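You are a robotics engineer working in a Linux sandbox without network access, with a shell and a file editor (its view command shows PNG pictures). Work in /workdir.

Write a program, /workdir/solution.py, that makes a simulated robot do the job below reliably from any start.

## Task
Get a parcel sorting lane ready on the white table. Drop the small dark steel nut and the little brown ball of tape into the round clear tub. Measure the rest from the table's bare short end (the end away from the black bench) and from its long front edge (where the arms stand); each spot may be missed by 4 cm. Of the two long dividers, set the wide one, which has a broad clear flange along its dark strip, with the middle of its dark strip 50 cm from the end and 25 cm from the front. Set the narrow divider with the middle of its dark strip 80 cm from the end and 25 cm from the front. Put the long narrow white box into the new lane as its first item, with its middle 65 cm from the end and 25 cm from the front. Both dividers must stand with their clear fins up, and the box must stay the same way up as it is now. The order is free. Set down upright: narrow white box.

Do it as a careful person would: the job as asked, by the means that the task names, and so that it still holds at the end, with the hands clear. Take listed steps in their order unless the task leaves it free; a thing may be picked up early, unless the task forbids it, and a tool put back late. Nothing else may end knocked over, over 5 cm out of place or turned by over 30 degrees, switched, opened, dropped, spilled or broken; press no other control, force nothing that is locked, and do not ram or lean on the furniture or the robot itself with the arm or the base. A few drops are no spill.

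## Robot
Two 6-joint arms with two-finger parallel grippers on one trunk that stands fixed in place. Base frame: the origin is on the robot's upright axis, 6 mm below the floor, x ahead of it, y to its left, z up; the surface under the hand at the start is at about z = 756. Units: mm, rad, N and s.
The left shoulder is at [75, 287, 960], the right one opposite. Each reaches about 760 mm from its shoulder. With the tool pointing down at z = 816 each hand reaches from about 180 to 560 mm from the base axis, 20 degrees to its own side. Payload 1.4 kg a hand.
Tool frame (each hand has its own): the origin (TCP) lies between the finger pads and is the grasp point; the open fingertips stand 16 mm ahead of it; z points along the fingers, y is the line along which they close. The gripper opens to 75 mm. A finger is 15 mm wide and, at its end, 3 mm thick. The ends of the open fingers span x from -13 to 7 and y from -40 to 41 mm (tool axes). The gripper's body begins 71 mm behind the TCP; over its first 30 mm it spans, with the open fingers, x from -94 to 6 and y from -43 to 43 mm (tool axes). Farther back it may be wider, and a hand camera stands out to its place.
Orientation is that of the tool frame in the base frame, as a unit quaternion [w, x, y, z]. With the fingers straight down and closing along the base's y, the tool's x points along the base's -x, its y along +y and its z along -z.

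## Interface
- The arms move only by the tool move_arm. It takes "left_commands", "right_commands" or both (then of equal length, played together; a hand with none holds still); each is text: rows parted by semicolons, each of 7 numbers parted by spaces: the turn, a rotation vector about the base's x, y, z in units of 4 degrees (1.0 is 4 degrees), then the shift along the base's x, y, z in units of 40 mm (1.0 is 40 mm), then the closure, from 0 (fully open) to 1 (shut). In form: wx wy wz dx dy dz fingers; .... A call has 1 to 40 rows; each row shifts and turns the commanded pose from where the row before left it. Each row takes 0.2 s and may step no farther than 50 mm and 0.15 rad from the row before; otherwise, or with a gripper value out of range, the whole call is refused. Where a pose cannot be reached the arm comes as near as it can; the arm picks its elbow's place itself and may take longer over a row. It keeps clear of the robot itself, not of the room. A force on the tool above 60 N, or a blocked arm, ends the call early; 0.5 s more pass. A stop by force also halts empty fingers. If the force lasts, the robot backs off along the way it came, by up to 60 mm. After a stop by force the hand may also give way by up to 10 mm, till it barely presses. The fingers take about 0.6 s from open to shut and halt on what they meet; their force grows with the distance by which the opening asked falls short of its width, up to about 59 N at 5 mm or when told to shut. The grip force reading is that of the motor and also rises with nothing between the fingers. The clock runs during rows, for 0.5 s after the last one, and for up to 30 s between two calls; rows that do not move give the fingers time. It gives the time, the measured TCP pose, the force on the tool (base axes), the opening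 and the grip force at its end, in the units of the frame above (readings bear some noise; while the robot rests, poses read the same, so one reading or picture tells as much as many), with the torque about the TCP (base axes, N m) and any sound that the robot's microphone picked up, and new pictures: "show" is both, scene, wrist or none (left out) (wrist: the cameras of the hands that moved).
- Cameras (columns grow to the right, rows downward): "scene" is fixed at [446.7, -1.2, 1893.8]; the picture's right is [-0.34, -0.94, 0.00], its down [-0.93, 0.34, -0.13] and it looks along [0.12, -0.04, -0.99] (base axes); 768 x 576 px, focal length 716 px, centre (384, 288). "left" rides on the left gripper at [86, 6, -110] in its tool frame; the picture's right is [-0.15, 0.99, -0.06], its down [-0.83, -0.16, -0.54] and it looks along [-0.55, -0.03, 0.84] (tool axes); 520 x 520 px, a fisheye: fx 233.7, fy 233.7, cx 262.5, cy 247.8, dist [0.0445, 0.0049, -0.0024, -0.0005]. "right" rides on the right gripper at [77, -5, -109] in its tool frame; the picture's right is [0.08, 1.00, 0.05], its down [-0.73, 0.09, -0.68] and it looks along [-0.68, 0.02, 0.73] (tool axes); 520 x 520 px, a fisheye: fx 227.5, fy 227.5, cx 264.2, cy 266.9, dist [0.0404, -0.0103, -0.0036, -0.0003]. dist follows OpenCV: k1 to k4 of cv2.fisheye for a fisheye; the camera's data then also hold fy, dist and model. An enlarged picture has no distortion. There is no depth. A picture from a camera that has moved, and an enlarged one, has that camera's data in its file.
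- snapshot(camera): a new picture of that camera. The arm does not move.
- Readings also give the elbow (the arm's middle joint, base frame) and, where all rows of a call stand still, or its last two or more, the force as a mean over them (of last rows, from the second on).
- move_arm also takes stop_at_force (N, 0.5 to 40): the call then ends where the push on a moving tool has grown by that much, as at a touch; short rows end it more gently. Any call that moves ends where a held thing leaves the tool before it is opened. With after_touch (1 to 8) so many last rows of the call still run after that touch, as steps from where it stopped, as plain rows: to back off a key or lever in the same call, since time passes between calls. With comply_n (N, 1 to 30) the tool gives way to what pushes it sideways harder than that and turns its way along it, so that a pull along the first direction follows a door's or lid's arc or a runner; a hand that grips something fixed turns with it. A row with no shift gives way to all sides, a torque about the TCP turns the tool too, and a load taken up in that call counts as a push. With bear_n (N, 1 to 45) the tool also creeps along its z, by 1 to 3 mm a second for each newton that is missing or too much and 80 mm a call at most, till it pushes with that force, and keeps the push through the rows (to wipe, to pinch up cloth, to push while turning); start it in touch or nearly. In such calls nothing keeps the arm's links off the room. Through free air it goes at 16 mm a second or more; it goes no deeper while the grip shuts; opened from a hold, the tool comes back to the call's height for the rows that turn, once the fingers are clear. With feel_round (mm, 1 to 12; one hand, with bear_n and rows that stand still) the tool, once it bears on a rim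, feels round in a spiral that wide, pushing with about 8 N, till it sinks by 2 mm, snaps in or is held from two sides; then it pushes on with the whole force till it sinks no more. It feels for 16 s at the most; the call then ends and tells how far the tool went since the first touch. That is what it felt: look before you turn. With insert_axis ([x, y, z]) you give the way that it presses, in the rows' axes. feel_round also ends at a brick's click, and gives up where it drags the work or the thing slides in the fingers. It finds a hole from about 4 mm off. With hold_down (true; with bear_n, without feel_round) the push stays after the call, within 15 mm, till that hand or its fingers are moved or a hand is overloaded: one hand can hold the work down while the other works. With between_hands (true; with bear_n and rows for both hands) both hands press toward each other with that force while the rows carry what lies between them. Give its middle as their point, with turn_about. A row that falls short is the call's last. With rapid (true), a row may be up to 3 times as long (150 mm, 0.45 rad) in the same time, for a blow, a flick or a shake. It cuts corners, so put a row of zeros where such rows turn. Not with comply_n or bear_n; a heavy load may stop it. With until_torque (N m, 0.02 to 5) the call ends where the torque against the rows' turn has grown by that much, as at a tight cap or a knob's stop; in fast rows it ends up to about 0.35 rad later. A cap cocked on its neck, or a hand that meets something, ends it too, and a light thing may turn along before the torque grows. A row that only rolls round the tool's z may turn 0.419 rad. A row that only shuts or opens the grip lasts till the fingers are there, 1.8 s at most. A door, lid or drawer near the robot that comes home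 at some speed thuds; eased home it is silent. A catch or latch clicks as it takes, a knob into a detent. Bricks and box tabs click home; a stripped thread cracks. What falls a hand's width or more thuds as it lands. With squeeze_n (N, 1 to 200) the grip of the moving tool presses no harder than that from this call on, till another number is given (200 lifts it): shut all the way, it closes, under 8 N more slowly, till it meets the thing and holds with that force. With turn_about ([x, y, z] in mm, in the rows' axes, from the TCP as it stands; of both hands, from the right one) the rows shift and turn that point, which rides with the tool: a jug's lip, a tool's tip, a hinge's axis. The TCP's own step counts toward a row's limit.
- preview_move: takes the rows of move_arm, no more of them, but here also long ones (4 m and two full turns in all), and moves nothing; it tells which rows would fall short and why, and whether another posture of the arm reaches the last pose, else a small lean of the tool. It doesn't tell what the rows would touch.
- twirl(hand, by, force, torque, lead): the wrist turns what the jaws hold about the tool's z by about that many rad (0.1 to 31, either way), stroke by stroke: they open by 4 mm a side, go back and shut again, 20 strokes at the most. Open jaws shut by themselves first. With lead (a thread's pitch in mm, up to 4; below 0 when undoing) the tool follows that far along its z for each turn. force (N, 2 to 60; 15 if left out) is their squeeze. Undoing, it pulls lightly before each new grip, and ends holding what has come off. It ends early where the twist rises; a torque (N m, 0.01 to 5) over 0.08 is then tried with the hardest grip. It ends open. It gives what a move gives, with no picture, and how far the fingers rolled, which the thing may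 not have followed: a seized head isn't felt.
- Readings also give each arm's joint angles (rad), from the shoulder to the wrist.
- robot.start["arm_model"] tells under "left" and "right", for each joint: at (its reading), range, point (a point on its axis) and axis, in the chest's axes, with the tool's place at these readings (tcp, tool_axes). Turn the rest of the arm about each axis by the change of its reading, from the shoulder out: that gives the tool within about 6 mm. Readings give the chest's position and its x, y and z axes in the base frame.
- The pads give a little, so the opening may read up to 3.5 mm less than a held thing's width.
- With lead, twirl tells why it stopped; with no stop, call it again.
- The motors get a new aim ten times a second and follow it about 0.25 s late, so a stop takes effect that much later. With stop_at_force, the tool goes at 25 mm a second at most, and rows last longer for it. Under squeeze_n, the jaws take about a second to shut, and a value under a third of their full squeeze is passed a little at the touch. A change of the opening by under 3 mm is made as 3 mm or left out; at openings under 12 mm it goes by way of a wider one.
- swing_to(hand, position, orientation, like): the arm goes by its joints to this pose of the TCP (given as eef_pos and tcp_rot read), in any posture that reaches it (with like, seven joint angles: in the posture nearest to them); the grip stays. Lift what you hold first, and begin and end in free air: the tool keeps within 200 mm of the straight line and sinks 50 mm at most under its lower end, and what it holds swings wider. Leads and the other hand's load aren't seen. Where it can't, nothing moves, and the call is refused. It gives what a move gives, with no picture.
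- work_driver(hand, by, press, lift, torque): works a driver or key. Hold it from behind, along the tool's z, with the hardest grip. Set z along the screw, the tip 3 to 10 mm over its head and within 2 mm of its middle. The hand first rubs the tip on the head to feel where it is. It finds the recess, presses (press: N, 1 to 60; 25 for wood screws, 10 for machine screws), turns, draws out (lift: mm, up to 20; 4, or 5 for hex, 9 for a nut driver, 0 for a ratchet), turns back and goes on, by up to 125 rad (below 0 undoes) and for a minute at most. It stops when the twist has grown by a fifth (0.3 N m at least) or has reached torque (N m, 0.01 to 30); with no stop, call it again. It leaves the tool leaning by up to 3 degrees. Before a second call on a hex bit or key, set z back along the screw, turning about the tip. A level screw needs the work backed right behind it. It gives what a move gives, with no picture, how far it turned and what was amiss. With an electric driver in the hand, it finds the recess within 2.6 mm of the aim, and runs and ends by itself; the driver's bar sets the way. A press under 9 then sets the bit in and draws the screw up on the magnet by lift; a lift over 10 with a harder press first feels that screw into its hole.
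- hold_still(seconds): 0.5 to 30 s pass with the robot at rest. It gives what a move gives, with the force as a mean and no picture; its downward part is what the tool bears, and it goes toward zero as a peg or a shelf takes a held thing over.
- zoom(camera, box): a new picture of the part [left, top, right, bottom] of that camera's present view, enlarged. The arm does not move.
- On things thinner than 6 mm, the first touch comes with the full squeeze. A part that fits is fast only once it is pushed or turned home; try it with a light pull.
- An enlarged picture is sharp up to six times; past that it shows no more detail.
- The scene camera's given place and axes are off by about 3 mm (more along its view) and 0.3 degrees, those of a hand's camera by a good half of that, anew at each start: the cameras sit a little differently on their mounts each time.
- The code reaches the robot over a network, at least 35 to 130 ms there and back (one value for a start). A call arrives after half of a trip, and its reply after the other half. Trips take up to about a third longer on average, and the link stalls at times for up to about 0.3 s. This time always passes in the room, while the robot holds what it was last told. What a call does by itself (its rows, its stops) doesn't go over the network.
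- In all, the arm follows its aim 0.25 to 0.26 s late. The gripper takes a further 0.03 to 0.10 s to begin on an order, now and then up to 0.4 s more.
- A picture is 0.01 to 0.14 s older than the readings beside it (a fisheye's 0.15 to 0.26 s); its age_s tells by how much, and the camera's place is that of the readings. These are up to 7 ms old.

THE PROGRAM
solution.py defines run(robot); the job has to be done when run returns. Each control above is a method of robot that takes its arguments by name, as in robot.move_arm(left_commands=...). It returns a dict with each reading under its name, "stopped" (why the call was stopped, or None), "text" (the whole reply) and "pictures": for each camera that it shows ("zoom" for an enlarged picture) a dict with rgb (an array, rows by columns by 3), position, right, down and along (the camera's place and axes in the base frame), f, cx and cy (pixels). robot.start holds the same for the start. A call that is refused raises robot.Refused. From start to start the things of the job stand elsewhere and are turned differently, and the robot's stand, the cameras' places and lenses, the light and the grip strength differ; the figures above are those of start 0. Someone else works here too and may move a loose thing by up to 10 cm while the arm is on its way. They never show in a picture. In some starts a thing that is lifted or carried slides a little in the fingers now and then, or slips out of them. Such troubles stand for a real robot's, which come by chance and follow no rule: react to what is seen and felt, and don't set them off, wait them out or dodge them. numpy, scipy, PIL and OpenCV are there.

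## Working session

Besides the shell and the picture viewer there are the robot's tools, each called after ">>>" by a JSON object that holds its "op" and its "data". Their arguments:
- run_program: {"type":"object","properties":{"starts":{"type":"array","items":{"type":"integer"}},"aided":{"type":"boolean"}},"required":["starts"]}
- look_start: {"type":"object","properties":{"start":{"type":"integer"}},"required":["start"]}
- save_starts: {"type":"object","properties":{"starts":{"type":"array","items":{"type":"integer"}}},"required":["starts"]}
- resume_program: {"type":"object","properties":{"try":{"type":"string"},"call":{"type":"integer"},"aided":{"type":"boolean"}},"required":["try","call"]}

Start 0 reads:
time_s: 0.0
left_eef_pos: [254.6, 94.4, 1023.0]
left_tcp_rot: [-0.002, 0.001, 1.0, -0.004]
left_force: [0.0, 0.9, 0.5]
left_wrist_torque: [0.03, 0.05, 0.0]
left_grip_width: 74.9
left_finger_force: 0.0
left_joint angles: [0.707, 0.175, 0.0, 1.464, 1.499, 1.562, 0.703]
left_elbow: [109.9, 256.9, 1220.1]
right_eef_pos: [319.7, -230.6, 1022.5]
right_tcp_rot: [-0.001, 0.0, 1.0, 0.004]
right_force: [0.8, 0.2, 0.4]
right_wrist_torque: [-0.02, 0.01, 0.03]
right_grip_width: 74.9
right_finger_force: 0.1
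right_joint angles: [0.222, 0.164, 0.0, 1.48, 1.499, 1.564, 0.222]
right_elbow: [120.9, -286.0, 1219.9]
chest position: [0.0, -0.0, 959.9]
chest axes: [[1.0, 0.0, 0.0], [0.0, 1.0, 0.0], [0.0, 0.0, 1.0]]
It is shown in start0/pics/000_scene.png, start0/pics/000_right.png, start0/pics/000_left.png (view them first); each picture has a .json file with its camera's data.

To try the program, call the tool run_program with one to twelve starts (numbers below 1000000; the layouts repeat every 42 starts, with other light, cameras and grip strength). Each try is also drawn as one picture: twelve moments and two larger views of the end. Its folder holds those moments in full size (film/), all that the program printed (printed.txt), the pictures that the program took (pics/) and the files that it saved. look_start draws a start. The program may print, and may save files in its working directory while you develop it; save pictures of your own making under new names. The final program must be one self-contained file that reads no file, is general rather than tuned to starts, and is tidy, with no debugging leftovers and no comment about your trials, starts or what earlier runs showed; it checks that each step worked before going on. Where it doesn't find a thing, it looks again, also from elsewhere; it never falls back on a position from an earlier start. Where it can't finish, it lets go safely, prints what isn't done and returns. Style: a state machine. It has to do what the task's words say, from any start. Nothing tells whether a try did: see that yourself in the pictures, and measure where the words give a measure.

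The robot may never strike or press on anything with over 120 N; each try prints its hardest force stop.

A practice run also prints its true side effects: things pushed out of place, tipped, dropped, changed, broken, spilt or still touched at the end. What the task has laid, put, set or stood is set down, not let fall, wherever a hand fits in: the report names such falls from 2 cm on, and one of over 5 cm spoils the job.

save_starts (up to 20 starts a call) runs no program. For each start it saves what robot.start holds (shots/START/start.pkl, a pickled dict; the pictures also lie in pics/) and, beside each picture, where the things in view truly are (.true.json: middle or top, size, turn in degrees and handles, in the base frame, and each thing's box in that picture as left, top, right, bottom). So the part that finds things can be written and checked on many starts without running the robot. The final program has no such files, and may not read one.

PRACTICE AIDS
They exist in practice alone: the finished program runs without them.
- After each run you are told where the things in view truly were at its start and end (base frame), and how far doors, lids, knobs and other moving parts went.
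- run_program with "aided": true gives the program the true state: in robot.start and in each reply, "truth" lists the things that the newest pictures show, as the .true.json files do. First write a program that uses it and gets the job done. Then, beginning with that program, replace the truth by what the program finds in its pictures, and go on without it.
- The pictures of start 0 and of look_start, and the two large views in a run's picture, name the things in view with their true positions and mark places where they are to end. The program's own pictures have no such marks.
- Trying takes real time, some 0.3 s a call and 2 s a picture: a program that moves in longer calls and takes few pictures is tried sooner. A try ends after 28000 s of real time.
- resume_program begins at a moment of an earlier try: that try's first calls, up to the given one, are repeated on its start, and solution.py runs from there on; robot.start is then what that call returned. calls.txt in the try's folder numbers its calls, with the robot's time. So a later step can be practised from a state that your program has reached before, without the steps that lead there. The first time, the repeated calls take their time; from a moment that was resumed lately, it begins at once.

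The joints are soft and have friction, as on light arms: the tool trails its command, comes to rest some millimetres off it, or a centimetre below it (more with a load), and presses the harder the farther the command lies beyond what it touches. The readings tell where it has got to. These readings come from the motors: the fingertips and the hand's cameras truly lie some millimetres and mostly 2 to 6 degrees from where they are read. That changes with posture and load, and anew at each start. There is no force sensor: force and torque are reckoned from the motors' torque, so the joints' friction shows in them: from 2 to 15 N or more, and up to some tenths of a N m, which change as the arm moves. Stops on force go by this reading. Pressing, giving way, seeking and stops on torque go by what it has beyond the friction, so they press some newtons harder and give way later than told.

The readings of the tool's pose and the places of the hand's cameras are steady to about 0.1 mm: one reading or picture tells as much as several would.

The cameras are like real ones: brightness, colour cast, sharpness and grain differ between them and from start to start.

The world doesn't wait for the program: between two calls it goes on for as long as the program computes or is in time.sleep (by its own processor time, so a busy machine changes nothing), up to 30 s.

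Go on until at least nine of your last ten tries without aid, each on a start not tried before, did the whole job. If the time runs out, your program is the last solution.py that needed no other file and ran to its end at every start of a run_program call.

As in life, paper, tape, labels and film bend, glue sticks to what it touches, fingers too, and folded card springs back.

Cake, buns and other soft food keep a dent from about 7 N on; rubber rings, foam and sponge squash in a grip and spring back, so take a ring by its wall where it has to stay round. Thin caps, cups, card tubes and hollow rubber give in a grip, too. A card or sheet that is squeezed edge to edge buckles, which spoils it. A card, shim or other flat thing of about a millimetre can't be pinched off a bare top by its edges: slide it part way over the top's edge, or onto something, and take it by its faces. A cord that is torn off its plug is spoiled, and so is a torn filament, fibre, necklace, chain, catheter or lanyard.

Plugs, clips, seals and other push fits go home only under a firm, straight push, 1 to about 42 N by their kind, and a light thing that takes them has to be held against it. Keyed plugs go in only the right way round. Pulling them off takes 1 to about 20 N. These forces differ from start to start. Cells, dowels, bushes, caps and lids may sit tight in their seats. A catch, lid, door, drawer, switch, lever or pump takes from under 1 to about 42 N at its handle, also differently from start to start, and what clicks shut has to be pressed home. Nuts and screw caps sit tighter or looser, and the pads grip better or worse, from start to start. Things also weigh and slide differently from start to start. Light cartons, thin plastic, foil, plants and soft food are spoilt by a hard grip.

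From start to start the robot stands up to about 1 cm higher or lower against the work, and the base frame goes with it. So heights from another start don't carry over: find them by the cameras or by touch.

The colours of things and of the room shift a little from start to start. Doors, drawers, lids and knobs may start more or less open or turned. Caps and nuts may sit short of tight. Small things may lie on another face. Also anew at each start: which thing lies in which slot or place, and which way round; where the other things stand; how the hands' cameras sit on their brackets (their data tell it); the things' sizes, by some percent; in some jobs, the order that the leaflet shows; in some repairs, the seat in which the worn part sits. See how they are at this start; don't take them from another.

```bash
cd /workdir; ls -laR . | head -50; cat start0/pics/*.json; nproc; free -g; python3 -c "import cv2, scipy, numpy; print(cv2.__version__, scipy.__version__, numpy.__version__)"
```

```text
.:
total 16
drwxr-xr-x  4 agent agent 4096 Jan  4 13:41 .
drwxr-xr-x 22 root  root  4096 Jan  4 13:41 ..
drwxr-xr-x  2 agent agent 4096 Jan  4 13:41 pics
drwxr-xr-x  3 agent agent 4096 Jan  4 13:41 start0

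./pics:
total 8
drwxr-xr-x 2 agent agent 4096 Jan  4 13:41 .
drwxr-xr-x 4 agent agent 4096 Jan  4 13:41 ..

./start0:
total 12
drwxr-xr-x 3 agent agent 4096 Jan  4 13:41 .
drwxr-xr-x 4 agent agent 4096 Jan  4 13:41 ..
drwxr-xr-x 2 agent agent 4096 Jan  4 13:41 pics

./start0/pics:
total 1168
drwxr-xr-x 2 agent agent   4096 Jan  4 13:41 .
drwxr-xr-x 3 agent agent   4096 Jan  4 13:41 ..
-rw-r--r-- 1 agent agent    272 Jan  1  1970 000_left.json
-rw-r--r-- 1 agent agent 357898 Jan  1  1970 000_left.png
-rw-r--r-- 1 agent agent    273 Jan  1  1970 000_right.json
-rw-r--r-- 1 agent agent 320587 Jan  1  1970 000_right.png
-rw-r--r-- 1 agent agent    191 Jan  1  1970 000_scene.json
-rw-r--r-- 1 agent agent 488549 Jan  1  1970 000_scene.png
{"position": [169.9, 101.8, 1133.0], "right": [0.1481, 0.9876, 0.0519], "down": [0.8266, -0.1524, 0.5418], "along": [0.543, -0.0373, -0.8389], "f": 233.7, "cx": 262.5, "cy": 247.8, "fy": 233.7, "dist": [0.0445, 0.0049, -0.0024, -0.0005], "model": "fisheye", "age_s": 0.18}{"position": [243.1, -236.2, 1131.5], "right": [-0.084, 0.9956, -0.0401], "down": [0.7307, 0.089, 0.6769], "along": [0.6775, 0.0275, -0.735], "f": 227.5, "cx": 264.2, "cy": 266.9, "fy": 227.5, "dist": [0.0404, -0.0103, -0.0036, -0.0003], "model": "fisheye", "age_s": 0.237}{"position": [446.7, -1.2, 1893.8], "right": [-0.3383, -0.941, 0.0], "down": [-0.9334, 0.3356, -0.127], "along": [0.1195, -0.043, -0.9919], "f": 715.6, "cx": 384.0, "cy": 288.0, "age_s": 0.1}2
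               total        used        free      shared  buff/cache   available
Mem:               3           0           3           0           0           3
Swap:              0           0           0
4.12.0 1.16.1 2.3.5
```

View /workdir/start0/pics/000_scene.png

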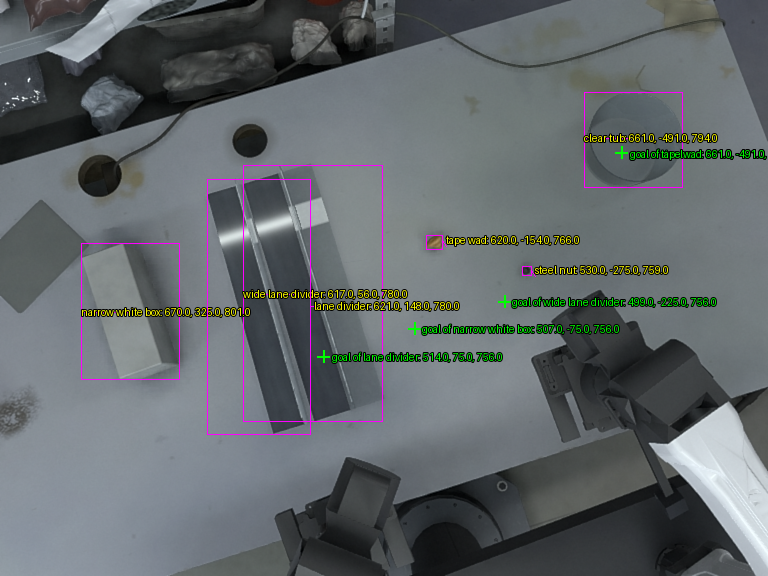

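View /workdir/start0/pics/000_right.png

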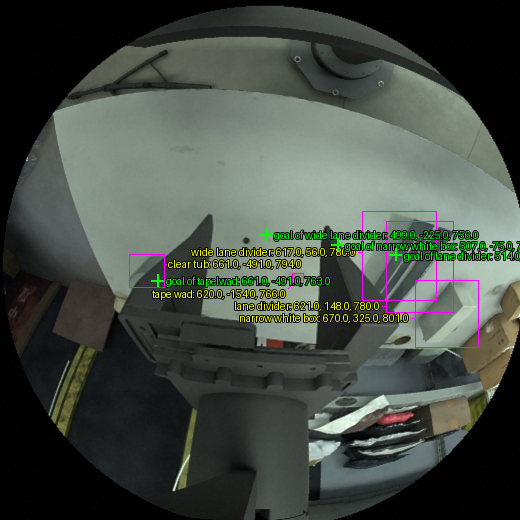

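View /workdir/start0/pics/000_left.png

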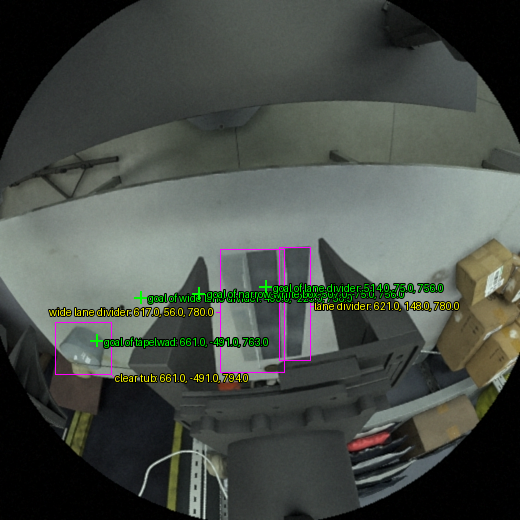

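>>> {"op": "save_starts", "data": {"starts": [0,1,2,3,4,5,6,7,8,9,10,11,12,13,14,15,16,17,18,19]}}

```text
shots/0: start.pkl, pics/000_scene.true.json, pics/000_right.true.json, pics/000_left.true.json
shots/1: start.pkl, pics/000_scene.true.json, pics/000_right.true.json, pics/000_left.true.json
shots/2: start.pkl, pics/000_scene.true.json, pics/000_right.true.json, pics/000_left.true.json
shots/3: start.pkl, pics/000_scene.true.json, pics/000_right.true.json, pics/000_left.true.json
shots/4: start.pkl, pics/000_scene.true.json, pics/000_right.true.json, pics/000_left.true.json
shots/5: start.pkl, pics/000_scene.true.json, pics/000_right.true.json, pics/000_left.true.json
shots/6: start.pkl, pics/000_scene.true.json, pics/000_right.true.json, pics/000_left.true.json
shots/7: start.pkl, pics/000_scene.true.json, pics/000_right.true.json, pics/000_left.true.json
shots/8: start.pkl, pics/000_scene.true.json, pics/000_right.true.json, pics/000_left.true.json
shots/9: start.pkl, pics/000_scene.true.json, pics/000_right.true.json, pics/000_left.true.json
shots/10: start.pkl, pics/000_scene.true.json, pics/000_right.true.json, pics/000_left.true.json
shots/11: start.pkl, pics/000_scene.true.json, pics/000_right.true.json, pics/000_left.true.json
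shots/12: start.pkl, pics/000_scene.true.json, pics/000_right.true.json, pics/000_left.true.json
shots/13: start.pkl, pics/000_scene.true.json, pics/000_right.true.json, pics/000_left.true.json
shots/14: start.pkl, pics/000_scene.true.json, pics/000_right.true.json, pics/000_left.true.json
shots/15: start.pkl, pics/000_scene.true.json, pics/000_right.true.json, pics/000_left.true.json
shots/16: start.pkl, pics/000_scene.true.json, pics/000_right.true.json, pics/000_left.true.json
shots/17: start.pkl, pics/000_scene.true.json, pics/000_right.true.json, pics/000_left.true.json
shots/18: start.pkl, pics/000_scene.true.json, pics/000_right.true.json, pics/000_left.true.json
shots/19: start.pkl, pics/000_scene.true.json, pics/000_right.true.json, pics/000_left.true.json
```

```bash
cd /workdir; ls -R shots | head -40
```

```text
shots:
0
1
10
11
12
13
14
15
16
17
18
19
2
3
4
5
6
7
8
9

shots/0:
pics
start.pkl

shots/0/pics:
000_left.json
000_left.png
000_left.true.json
000_right.json
000_right.png
000_right.true.json
000_scene.json
000_scene.png
000_scene.true.json

shots/1:
pics
start.pkl
```

```bash
cd /workdir; python3 -m json.tool shots/0/pics/000_scene.true.json | tr -d ' \n' | sed 's/},{/},\n{/g'; echo; cat shots/0/pics/000_right.true.json; echo; python3 -c "
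import pickle
d=pickle.load(open('shots/0/start.pkl','rb'))
for k,v in d.items():
    if k=='pictures':
        for c,p in v.items():
            print(c,{a:(b.shape if a=='rgb' else b) for a,b in p.items()})
    else: print(k,':',v)
"
```

```text
{"time_s":0.0,"things":[{"name":"steelnut","centre":[530.0,-275.0,759.0],"size":[14.0,12.0,6.0],"yaw":-64.0,"tilt":0,"foot_top_z":[756.0,763.0],"box":[522,266,531,275]},
{"name":"cleartub","centre":[661.0,-491.0,794.0],"size":[143.0,139.0,75.0],"yaw":81.0,"tilt":0,"foot_top_z":[756.0,832.0],"box":[584,92,682,187]},
{"name":"tapewad","centre":[620.0,-154.0,766.0],"size":[28.0,24.0,21.0],"yaw":117.0,"tilt":7,"foot_top_z":[753.0,778.0],"box":[426,235,442,249]},
{"name":"widelanedivider","centre":[617.0,56.0,780.0],"size":[116.0,398.0,47.0],"yaw":-92.0,"tilt":0,"foot_top_z":[756.0,803.0],"box":[243,165,382,421]},
{"name":"thirdlane","top":[548.0,-247.0,756.0],"size":[200.0,540.0],"yaw":-93.0},
{"name":"narrowwhitebox","centre":[670.0,325.0,801.0],"size":[66.0,190.0,90.0],"yaw":-90.0,"tilt":0,"foot_top_z":[756.0,847.0],"box":[81,243,179,379]},
{"name":"secondlaneedge","top":[485.0,-104.0,756.0],"size":[90.0,440.0],"yaw":-93.0},
{"name":"lanedivider","centre":[621.0,148.0,780.0],"size":[61.0,398.0,47.0],"yaw":-93.0,"tilt":0,"foot_top_z":[756.0,803.0],"box":[207,179,310,434]},
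{"name":"secondlane","top":[602.0,31.0,756.0],"size":[200.0,440.0],"yaw":-93.0}]}
{"time_s": 0.0, "things": [{"name": "steel nut", "centre": [530.0, -275.0, 759.0], "size": [14.0, 12.0, 6.0], "yaw": -64.0, "tilt": 0, "foot_top_z": [756.0, 763.0]}, {"name": "clear tub", "centre": [661.0, -491.0, 794.0], "size": [143.0, 139.0, 75.0], "yaw": 81.0, "tilt": 0, "foot_top_z": [756.0, 832.0], "box": [129, 254, 164, 287]}, {"name": "tape wad", "centre": [620.0, -154.0, 766.0], "size": [28.0, 24.0, 21.0], "yaw": 117.0, "tilt": 7, "foot_top_z": [753.0, 778.0], "box": [292, 273, 303, 283]}, {"name": "wide lane divider", "centre": [617.0, 56.0, 780.0], "size": [116.0, 398.0, 47.0], "yaw": -92.0, "tilt": 0, "foot_top_z": [756.0, 803.0], "box": [362, 211, 436, 300]}, {"name": "third lane", "top": [548.0, -247.0, 756.0], "size": [200.0, 540.0], "yaw": -93.0}, {"name": "narrow white box", "centre": [670.0, 325.0, 801.0], "size": [66.0, 190.0, 90.0], "yaw": -90.0, "tilt": 0, "foot_top_z": [756.0, 847.0], "box": [415, 280, 478, 347]}, {"name": "second lane edge", "top": [485.0, -104.0, 756.0], "size": [90.0, 440.0], "yaw": -93.0}, {"name": "lane divider", "centre": [621.0, 148.0, 780.0], "size": [61.0, 398.0, 47.0], "yaw": -93.0, "tilt": 0, "foot_top_z": [756.0, 803.0], "box": [386, 221, 453, 312]}, {"name": "second lane", "top": [602.0, 31.0, 756.0], "size": [200.0, 440.0], "yaw": -93.0}]}
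stopped : None
text : time_s: 0.0
left_eef_pos: [254.6, 94.4, 1023.0]
left_tcp_rot: [-0.002, 0.001, 1.0, -0.004]
left_force: [0.0, 0.9, 0.5]
left_wrist_torque: [0.03, 0.05, 0.0]
left_grip_width: 74.9
left_finger_force: 0.0
left_joint angles: [0.707, 0.175, 0.0, 1.464, 1.499, 1.562, 0.703]
left_elbow: [109.9, 256.9, 1220.1]
right_eef_pos: [319.7, -230.6, 1022.5]
right_tcp_rot: [-0.001, 0.0, 1.0, 0.004]
right_force: [0.8, 0.2, 0.4]
right_wrist_torque: [-0.02, 0.01, 0.03]
right_grip_width: 74.9
right_finger_force: 0.1
right_joint angles: [0.222, 0.164, 0.0, 1.48, 1.499, 1.564, 0.222]
right_elbow: [120.9, -286.0, 1219.9]
chest position: [0.0, -0.0, 959.9]
chest axes: [[1.0, 0.0, 0.0], [0.0, 1.0, 0.0], [0.0, 0.0, 1.0]]
time_s : 0.0
left_eef_pos : [254.6, 94.4, 1023.0]
left_tcp_rot : [-0.002, 0.001, 1.0, -0.004]
left_force : [0.0, 0.9, 0.5]
left_wrist_torque : [0.03, 0.05, 0.0]
left_grip_width : 74.9
left_finger_force : 0.0
left_joint angles : [0.707, 0.175, 0.0, 1.464, 1.499, 1.562, 0.703]
left_elbow : [109.9, 256.9, 1220.1]
right_eef_pos : [319.7, -230.6, 1022.5]
right_tcp_rot : [-0.001, 0.0, 1.0, 0.004]
right_force : [0.8, 0.2, 0.4]
right_wrist_torque : [-0.02, 0.01, 0.03]
right_grip_width : 74.9
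right_finger_force : 0.1
right_joint angles : [0.222, 0.164, 0.0, 1.48, 1.499, 1.564, 0.222]
right_elbow : [120.9, -286.0, 1219.9]
chest position : [0.0, -0.0, 959.9]
chest axes : [[1.0, 0.0, 0.0], [0.0, 1.0, 0.0], [0.0, 0.0, 1.0]]
scene {'position': array([ 4.4670e+02, -1.2000e+00,  1.8938e+03]), 'right': array([-0.3383, -0.941 ,  0.    ]), 'down': array([-0.9334,  0.3356, -0.127 ]), 'along': array([ 0.1195, -0.043 , -0.9919]), 'f': 715.6, 'cx': 384.0, 'cy': 288.0, 'age_s': 0.1, 'rgb': (576, 768, 3)}
right {'position': array([ 243.1, -236.2, 1131.5]), 'right': array([-0.084 ,  0.9956, -0.0401]), 'down': array([0.7307, 0.089 , 0.6769]), 'along': array([ 0.6775,  0.0275, -0.735 ]), 'f': 227.5, 'cx': 264.2, 'cy': 266.9, 'fy': 227.5, 'dist': array([ 0.0404, -0.0103, -0.0036, -0.0003]), 'model': 'fisheye', 'age_s': 0.237, 'rgb': (520, 520, 3)}
left {'position': array([ 169.9,  101.8, 1133. ]), 'right': array([0.1481, 0.9876, 0.0519]), 'down': array([ 0.8266, -0.1524,  0.5418]), 'along': array([ 0.543 , -0.0373, -0.8389]), 'f': 233.7, 'cx': 262.5, 'cy': 247.8, 'fy': 233.7, 'dist': array([ 0.0445,  0.0049, -0.0024, -0.0005]), 'model': 'fisheye', 'age_s': 0.18, 'rgb': (520, 520, 3)}
arm_model : {'left': {'at': [0.70651, 0.17436, 0.0, 1.46433, 1.49994, 1.56137, 0.70424], 'range': [[-2.58309, 3.01942], [-1.53589, 2.05949], [0.0, 0.0], [0.03491, 3.05433], [-1.53589, 1.53589], [0.03491, 3.10669], [-2.05949, 2.05949]], 'point': [[60.0, 300.0, -40.9], [75.2, 287.0, 0.0], [75.2, 287.0, 0.0], [110.0, 257.3, 260.0], [299.1, 95.9, 303.2], [329.3, 70.2, 229.3], [299.1, 95.5, 193.9]], 'axis': [[0.0, 0.0, -1.0], [0.6491, 0.7607, 0.0], [0.0, 0.0, 0.0], [0.6491, 0.7607, 0.0], [0.6491, 0.7607, 0.0], [0.7607, -0.6491, 0.0028], [0.0039, 0.0089, 1.0]], 'slides': [False, False, False, False, False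, False, False], 'tcp': [254.6, 94.4, 63.1], 'tool_axes': [[-1.0, 0.0023, 0.0039], [0.0022, 1.0, -0.0089], [-0.0039, -0.0089, -1.0]]}, 'right': {'at': [0.22166, 0.16354, 0.0, 1.47952, 1.49941, 1.56364, 0.22166], 'range': [[-2.58309, 3.01942], [-1.53589, 2.05949], [0.0, 0.0], [0.03491, 3.05433], [-1.53589, 1.53589], [0.03491, 3.10669], [-2.05949, 2.05949]], 'point': [[60.0, -300.0, -40.9], [79.5, -295.6, 0.0], [79.5, -295.6, 0.0], [121.4, -286.1, 260.5], [364.1, -231.4, 302.6], [402.5, -222.8, 228.6], [363.9, -231.2, 193.3]], 'axis': [[0.0, 0.0, 1.0], [-0.2199, 0.9755, 0.0], [0.0, 0.0, 0.0], [-0.2199, 0.9755, 0.0], [-0.2199, 0.9755, 0.0], [-0.9755, -0.2199, 0.0008], [-0.0023, 0.0067, -1.0]], 'slides': [False, False, False, False, False, False, False], 'tcp': [319.6, -230.4, 62.4], 'tool_axes': [[-1.0, 0.0, 0.0023], [0.0, 1.0, 0.0067], [-0.0023, 0.0067, -1.0]]}}
```

```bash
cd /workdir; mkdir -p view; python3 -c "
from PIL import Image
for k,rng in enumerate([range(0,6),range(6,12),range(12,18)]):
    W=Image.new('RGB',(768*2,576*3))
    for j,i in enumerate(rng):
        W.paste(Image.open(f'shots/{i}/pics/000_scene.png'),((j%2)*768,(j//2)*576))
    W.save(f'view/m{k}.png')
"
```

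```text
(no output)
```

View /workdir/view/m0.png

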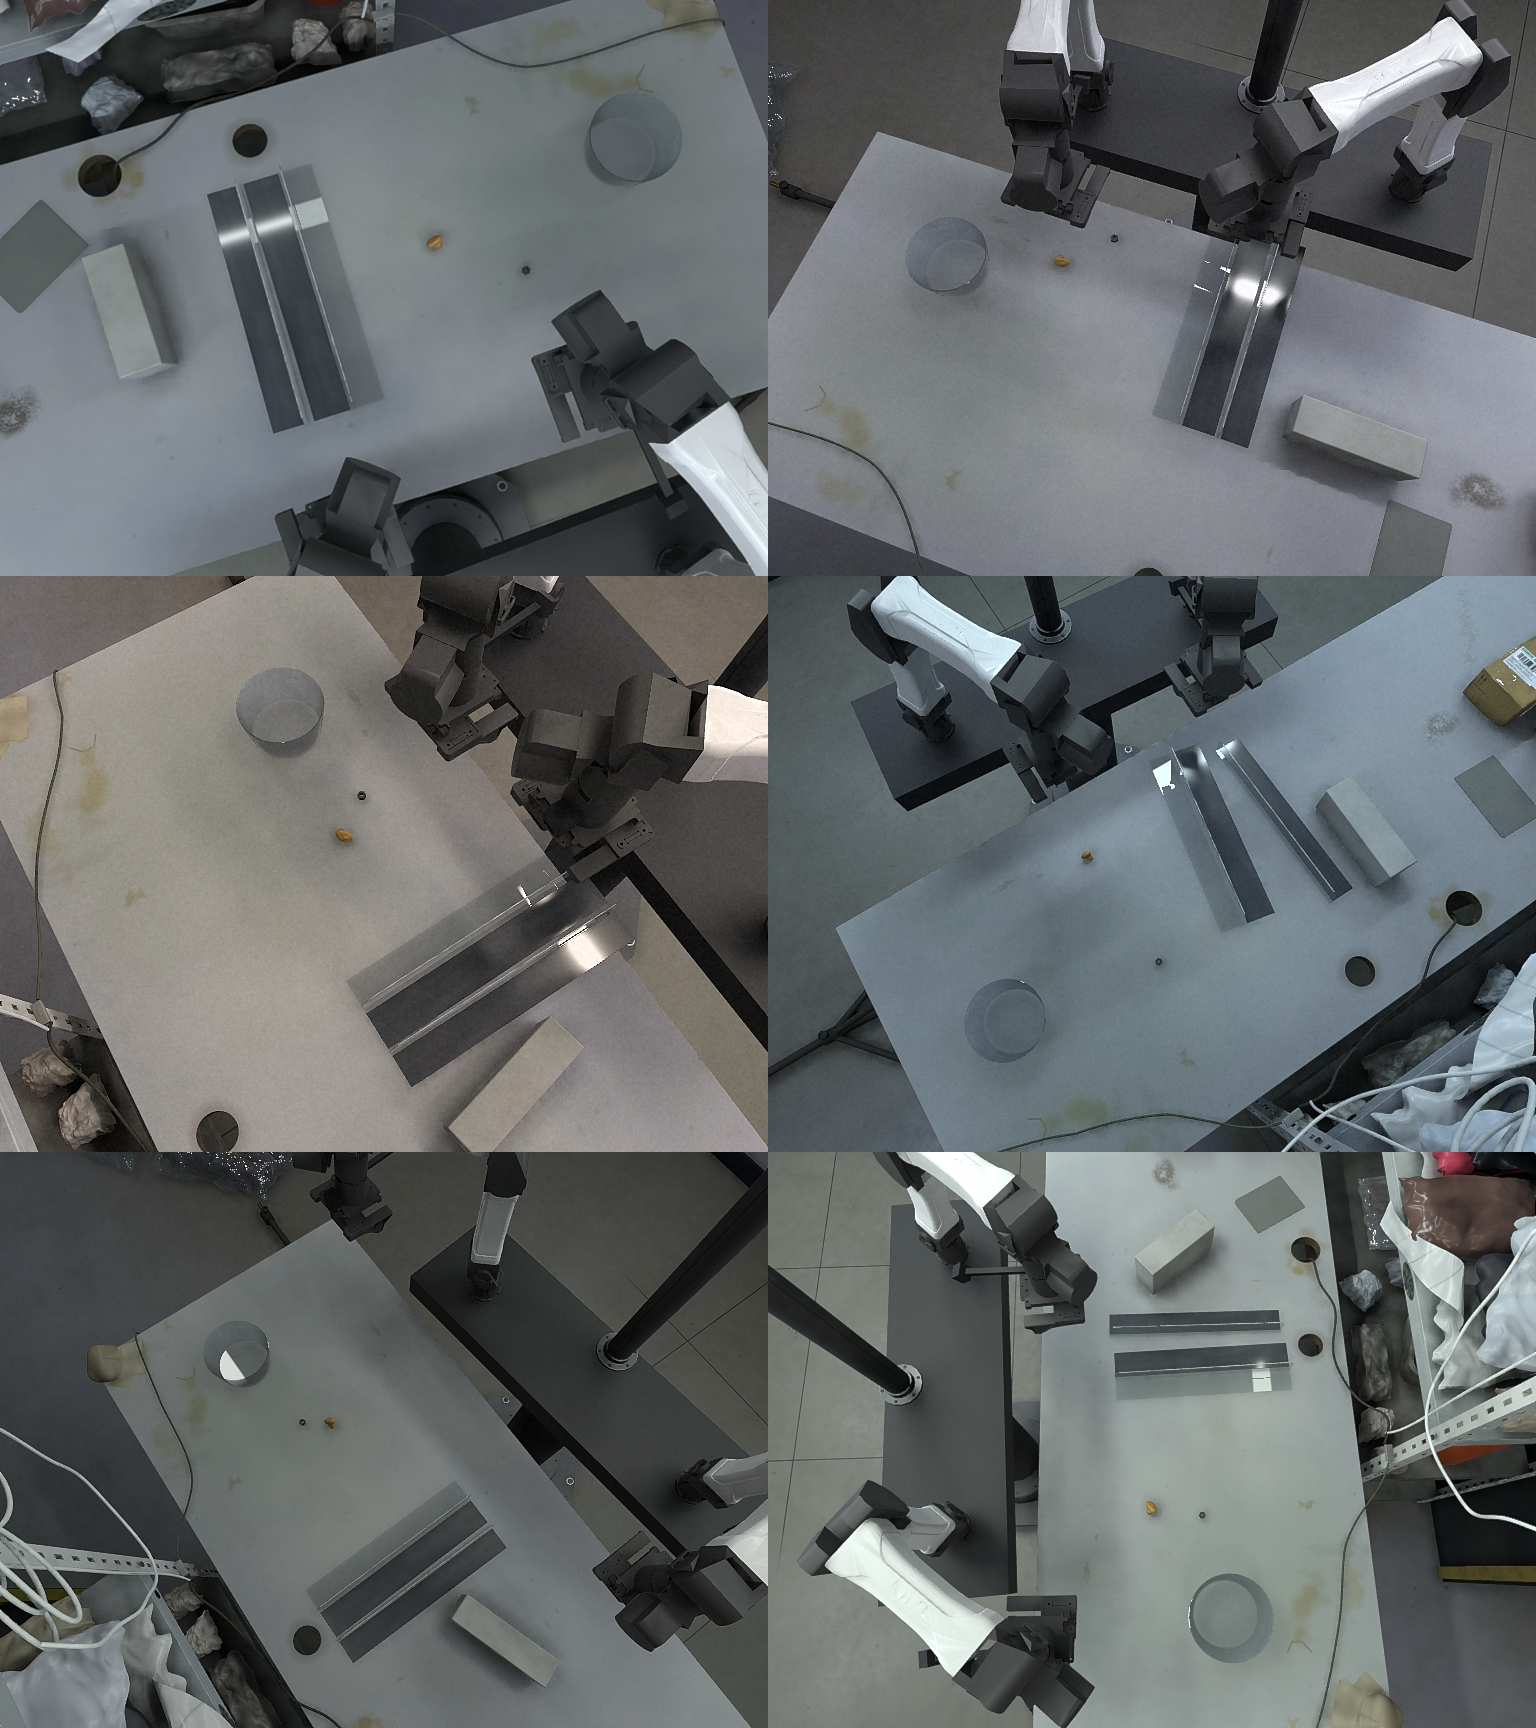

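View /workdir/view/m1.png

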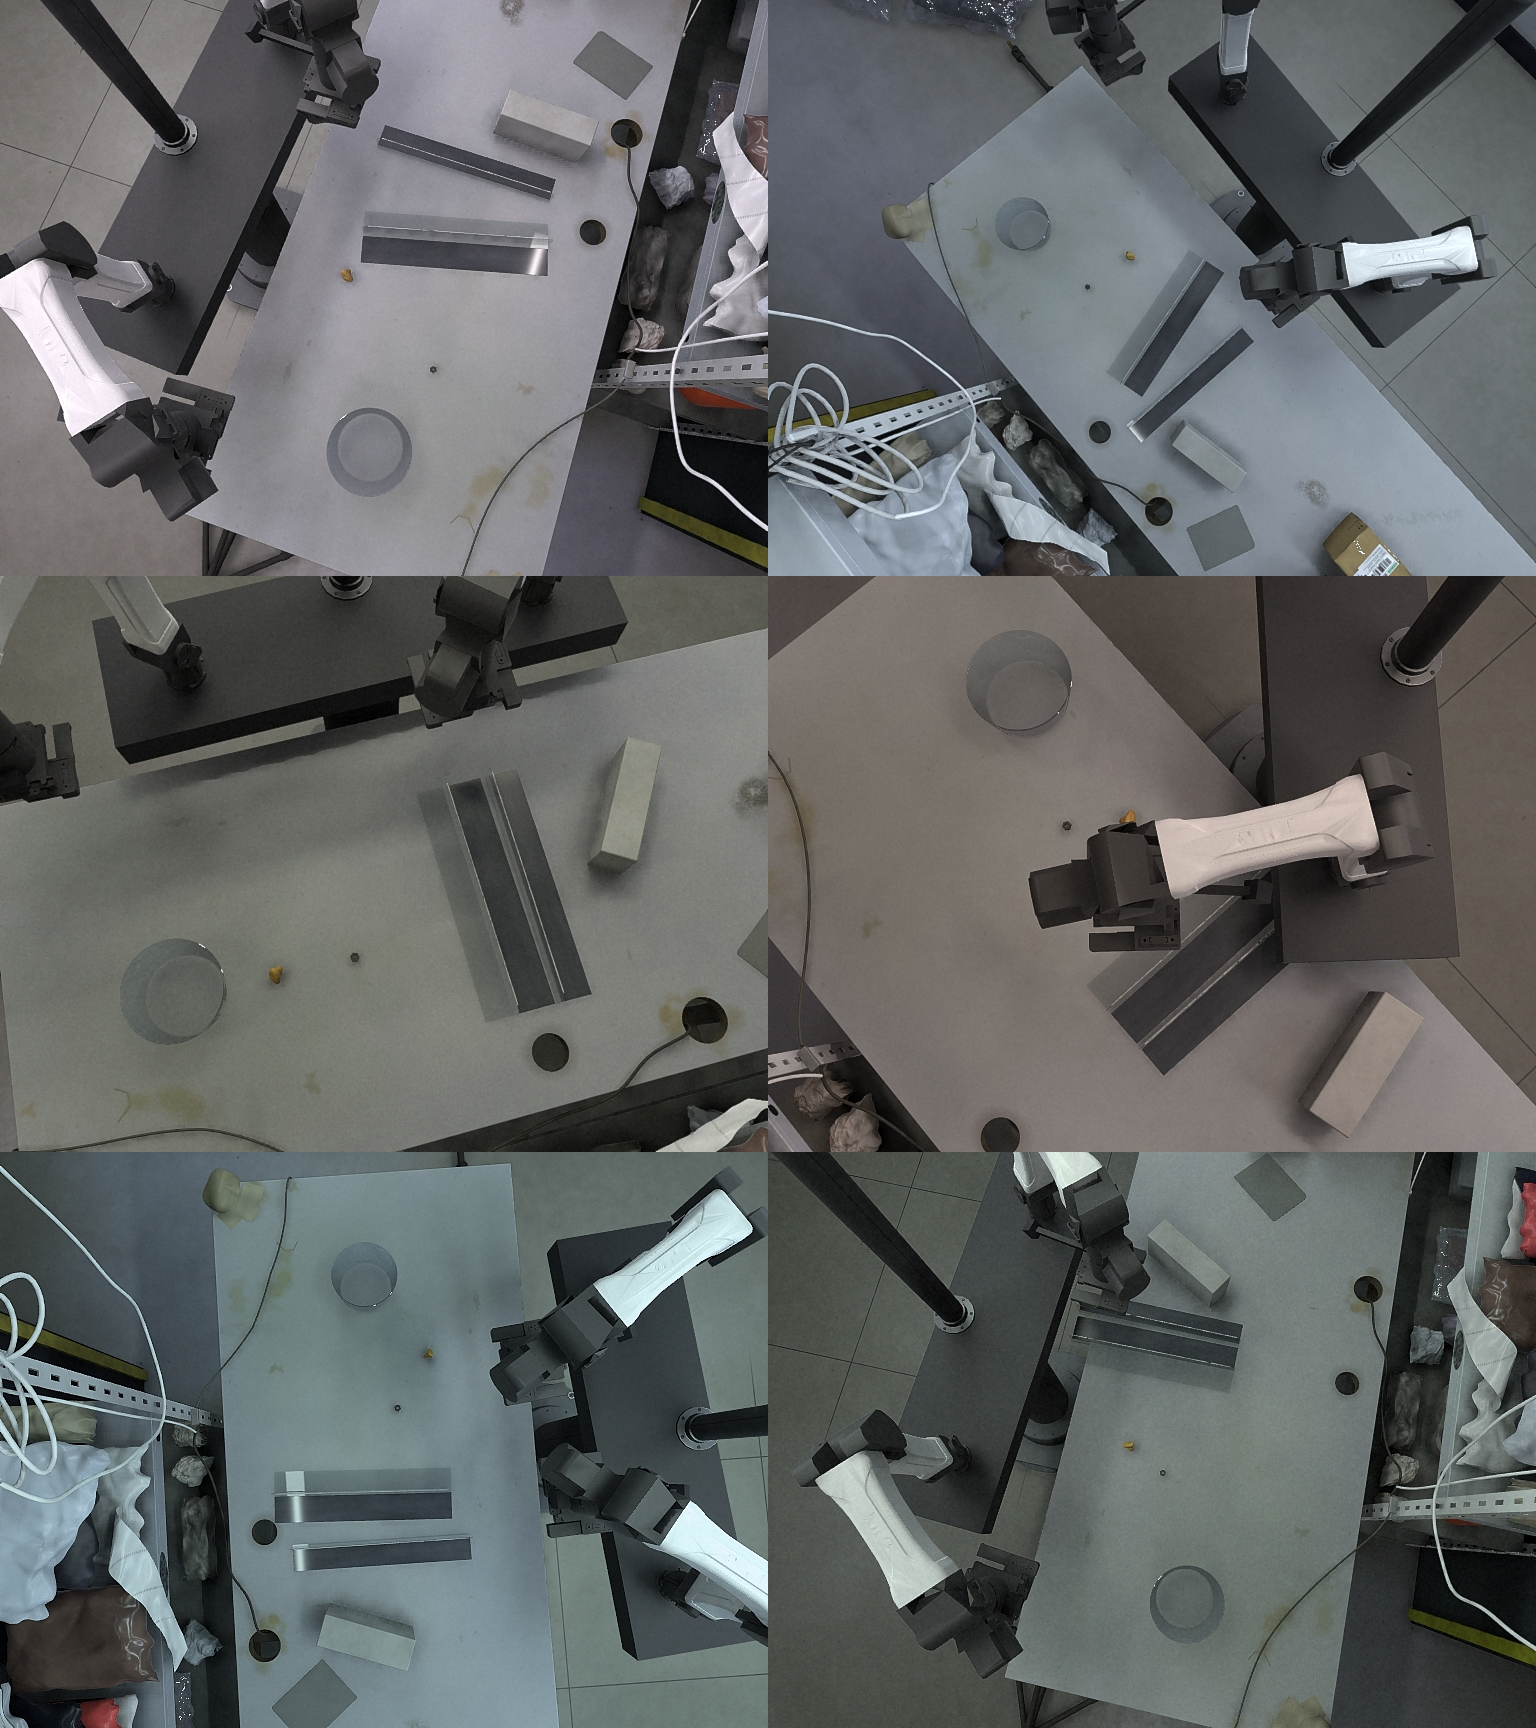

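View /workdir/view/m2.png

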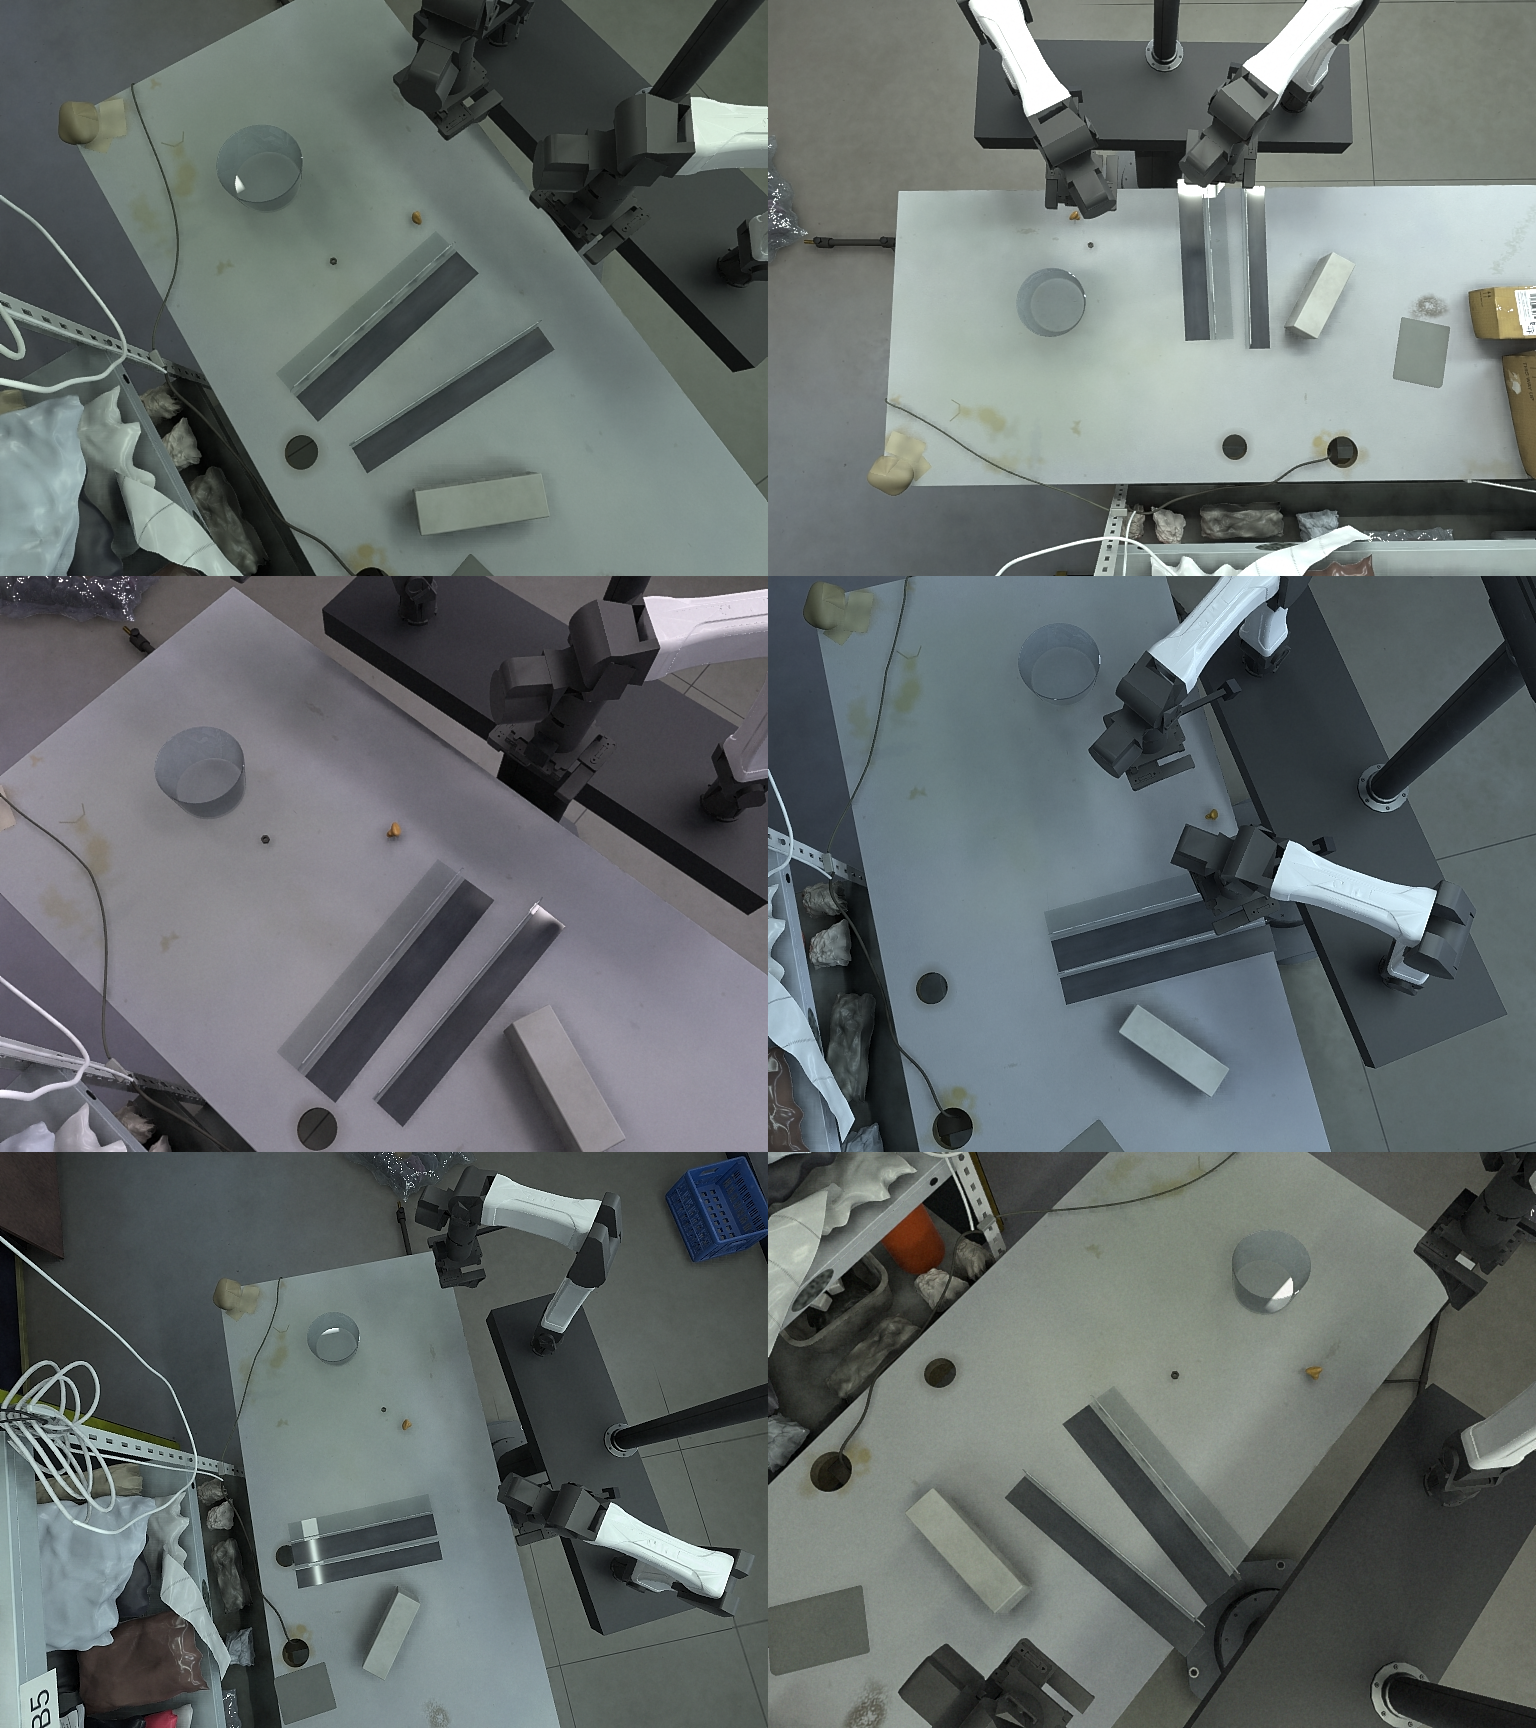

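>>> {"op": "save_starts", "data": {"starts": [20,21,22,23,24,25,26,27,28,29,30,31,32,33,34,35,36,37,38,39]}}

```text
shots/20: start.pkl, pics/000_scene.true.json, pics/000_right.true.json, pics/000_left.true.json
shots/21: start.pkl, pics/000_scene.true.json, pics/000_right.true.json, pics/000_left.true.json
shots/22: start.pkl, pics/000_scene.true.json, pics/000_right.true.json, pics/000_left.true.json
shots/23: start.pkl, pics/000_scene.true.json, pics/000_right.true.json, pics/000_left.true.json
shots/24: start.pkl, pics/000_scene.true.json, pics/000_right.true.json, pics/000_left.true.json
shots/25: start.pkl, pics/000_scene.true.json, pics/000_right.true.json, pics/000_left.true.json
shots/26: start.pkl, pics/000_scene.true.json, pics/000_right.true.json, pics/000_left.true.json
shots/27: start.pkl, pics/000_scene.true.json, pics/000_right.true.json, pics/000_left.true.json
shots/28: start.pkl, pics/000_scene.true.json, pics/000_right.true.json, pics/000_left.true.json
shots/29: start.pkl, pics/000_scene.true.json, pics/000_right.true.json, pics/000_left.true.json
shots/30: start.pkl, pics/000_scene.true.json, pics/000_right.true.json, pics/000_left.true.json
shots/31: start.pkl, pics/000_scene.true.json, pics/000_right.true.json, pics/000_left.true.json
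shots/32: start.pkl, pics/000_scene.true.json, pics/000_right.true.json, pics/000_left.true.json
shots/33: start.pkl, pics/000_scene.true.json, pics/000_right.true.json, pics/000_left.true.json
shots/34: start.pkl, pics/000_scene.true.json, pics/000_right.true.json, pics/000_left.true.json
shots/35: start.pkl, pics/000_scene.true.json, pics/000_right.true.json, pics/000_left.true.json
shots/36: start.pkl, pics/000_scene.true.json, pics/000_right.true.json, pics/000_left.true.json
shots/37: start.pkl, pics/000_scene.true.json, pics/000_right.true.json, pics/000_left.true.json
shots/38: start.pkl, pics/000_scene.true.json, pics/000_right.true.json, pics/000_left.true.json
shots/39: start.pkl, pics/000_scene.true.json, pics/000_right.true.json, pics/000_left.true.json
```

>>> {"op": "save_starts", "data": {"starts": [40,41,42,43,44,45,46,47,48,49,50,51]}}

```text
shots/40: start.pkl, pics/000_scene.true.json, pics/000_right.true.json, pics/000_left.true.json
shots/41: start.pkl, pics/000_scene.true.json, pics/000_right.true.json, pics/000_left.true.json
shots/42: start.pkl, pics/000_scene.true.json, pics/000_right.true.json, pics/000_left.true.json
shots/43: start.pkl, pics/000_scene.true.json, pics/000_right.true.json, pics/000_left.true.json
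shots/44: start.pkl, pics/000_scene.true.json, pics/000_right.true.json, pics/000_left.true.json
shots/45: start.pkl, pics/000_scene.true.json, pics/000_right.true.json, pics/000_left.true.json
shots/46: start.pkl, pics/000_scene.true.json, pics/000_right.true.json, pics/000_left.true.json
shots/47: start.pkl, pics/000_scene.true.json, pics/000_right.true.json, pics/000_left.true.json
shots/48: start.pkl, pics/000_scene.true.json, pics/000_right.true.json, pics/000_left.true.json
shots/49: start.pkl, pics/000_scene.true.json, pics/000_right.true.json, pics/000_left.true.json
shots/50: start.pkl, pics/000_scene.true.json, pics/000_right.true.json, pics/000_left.true.json
shots/51: start.pkl, pics/000_scene.true.json, pics/000_right.true.json, pics/000_left.true.json
```

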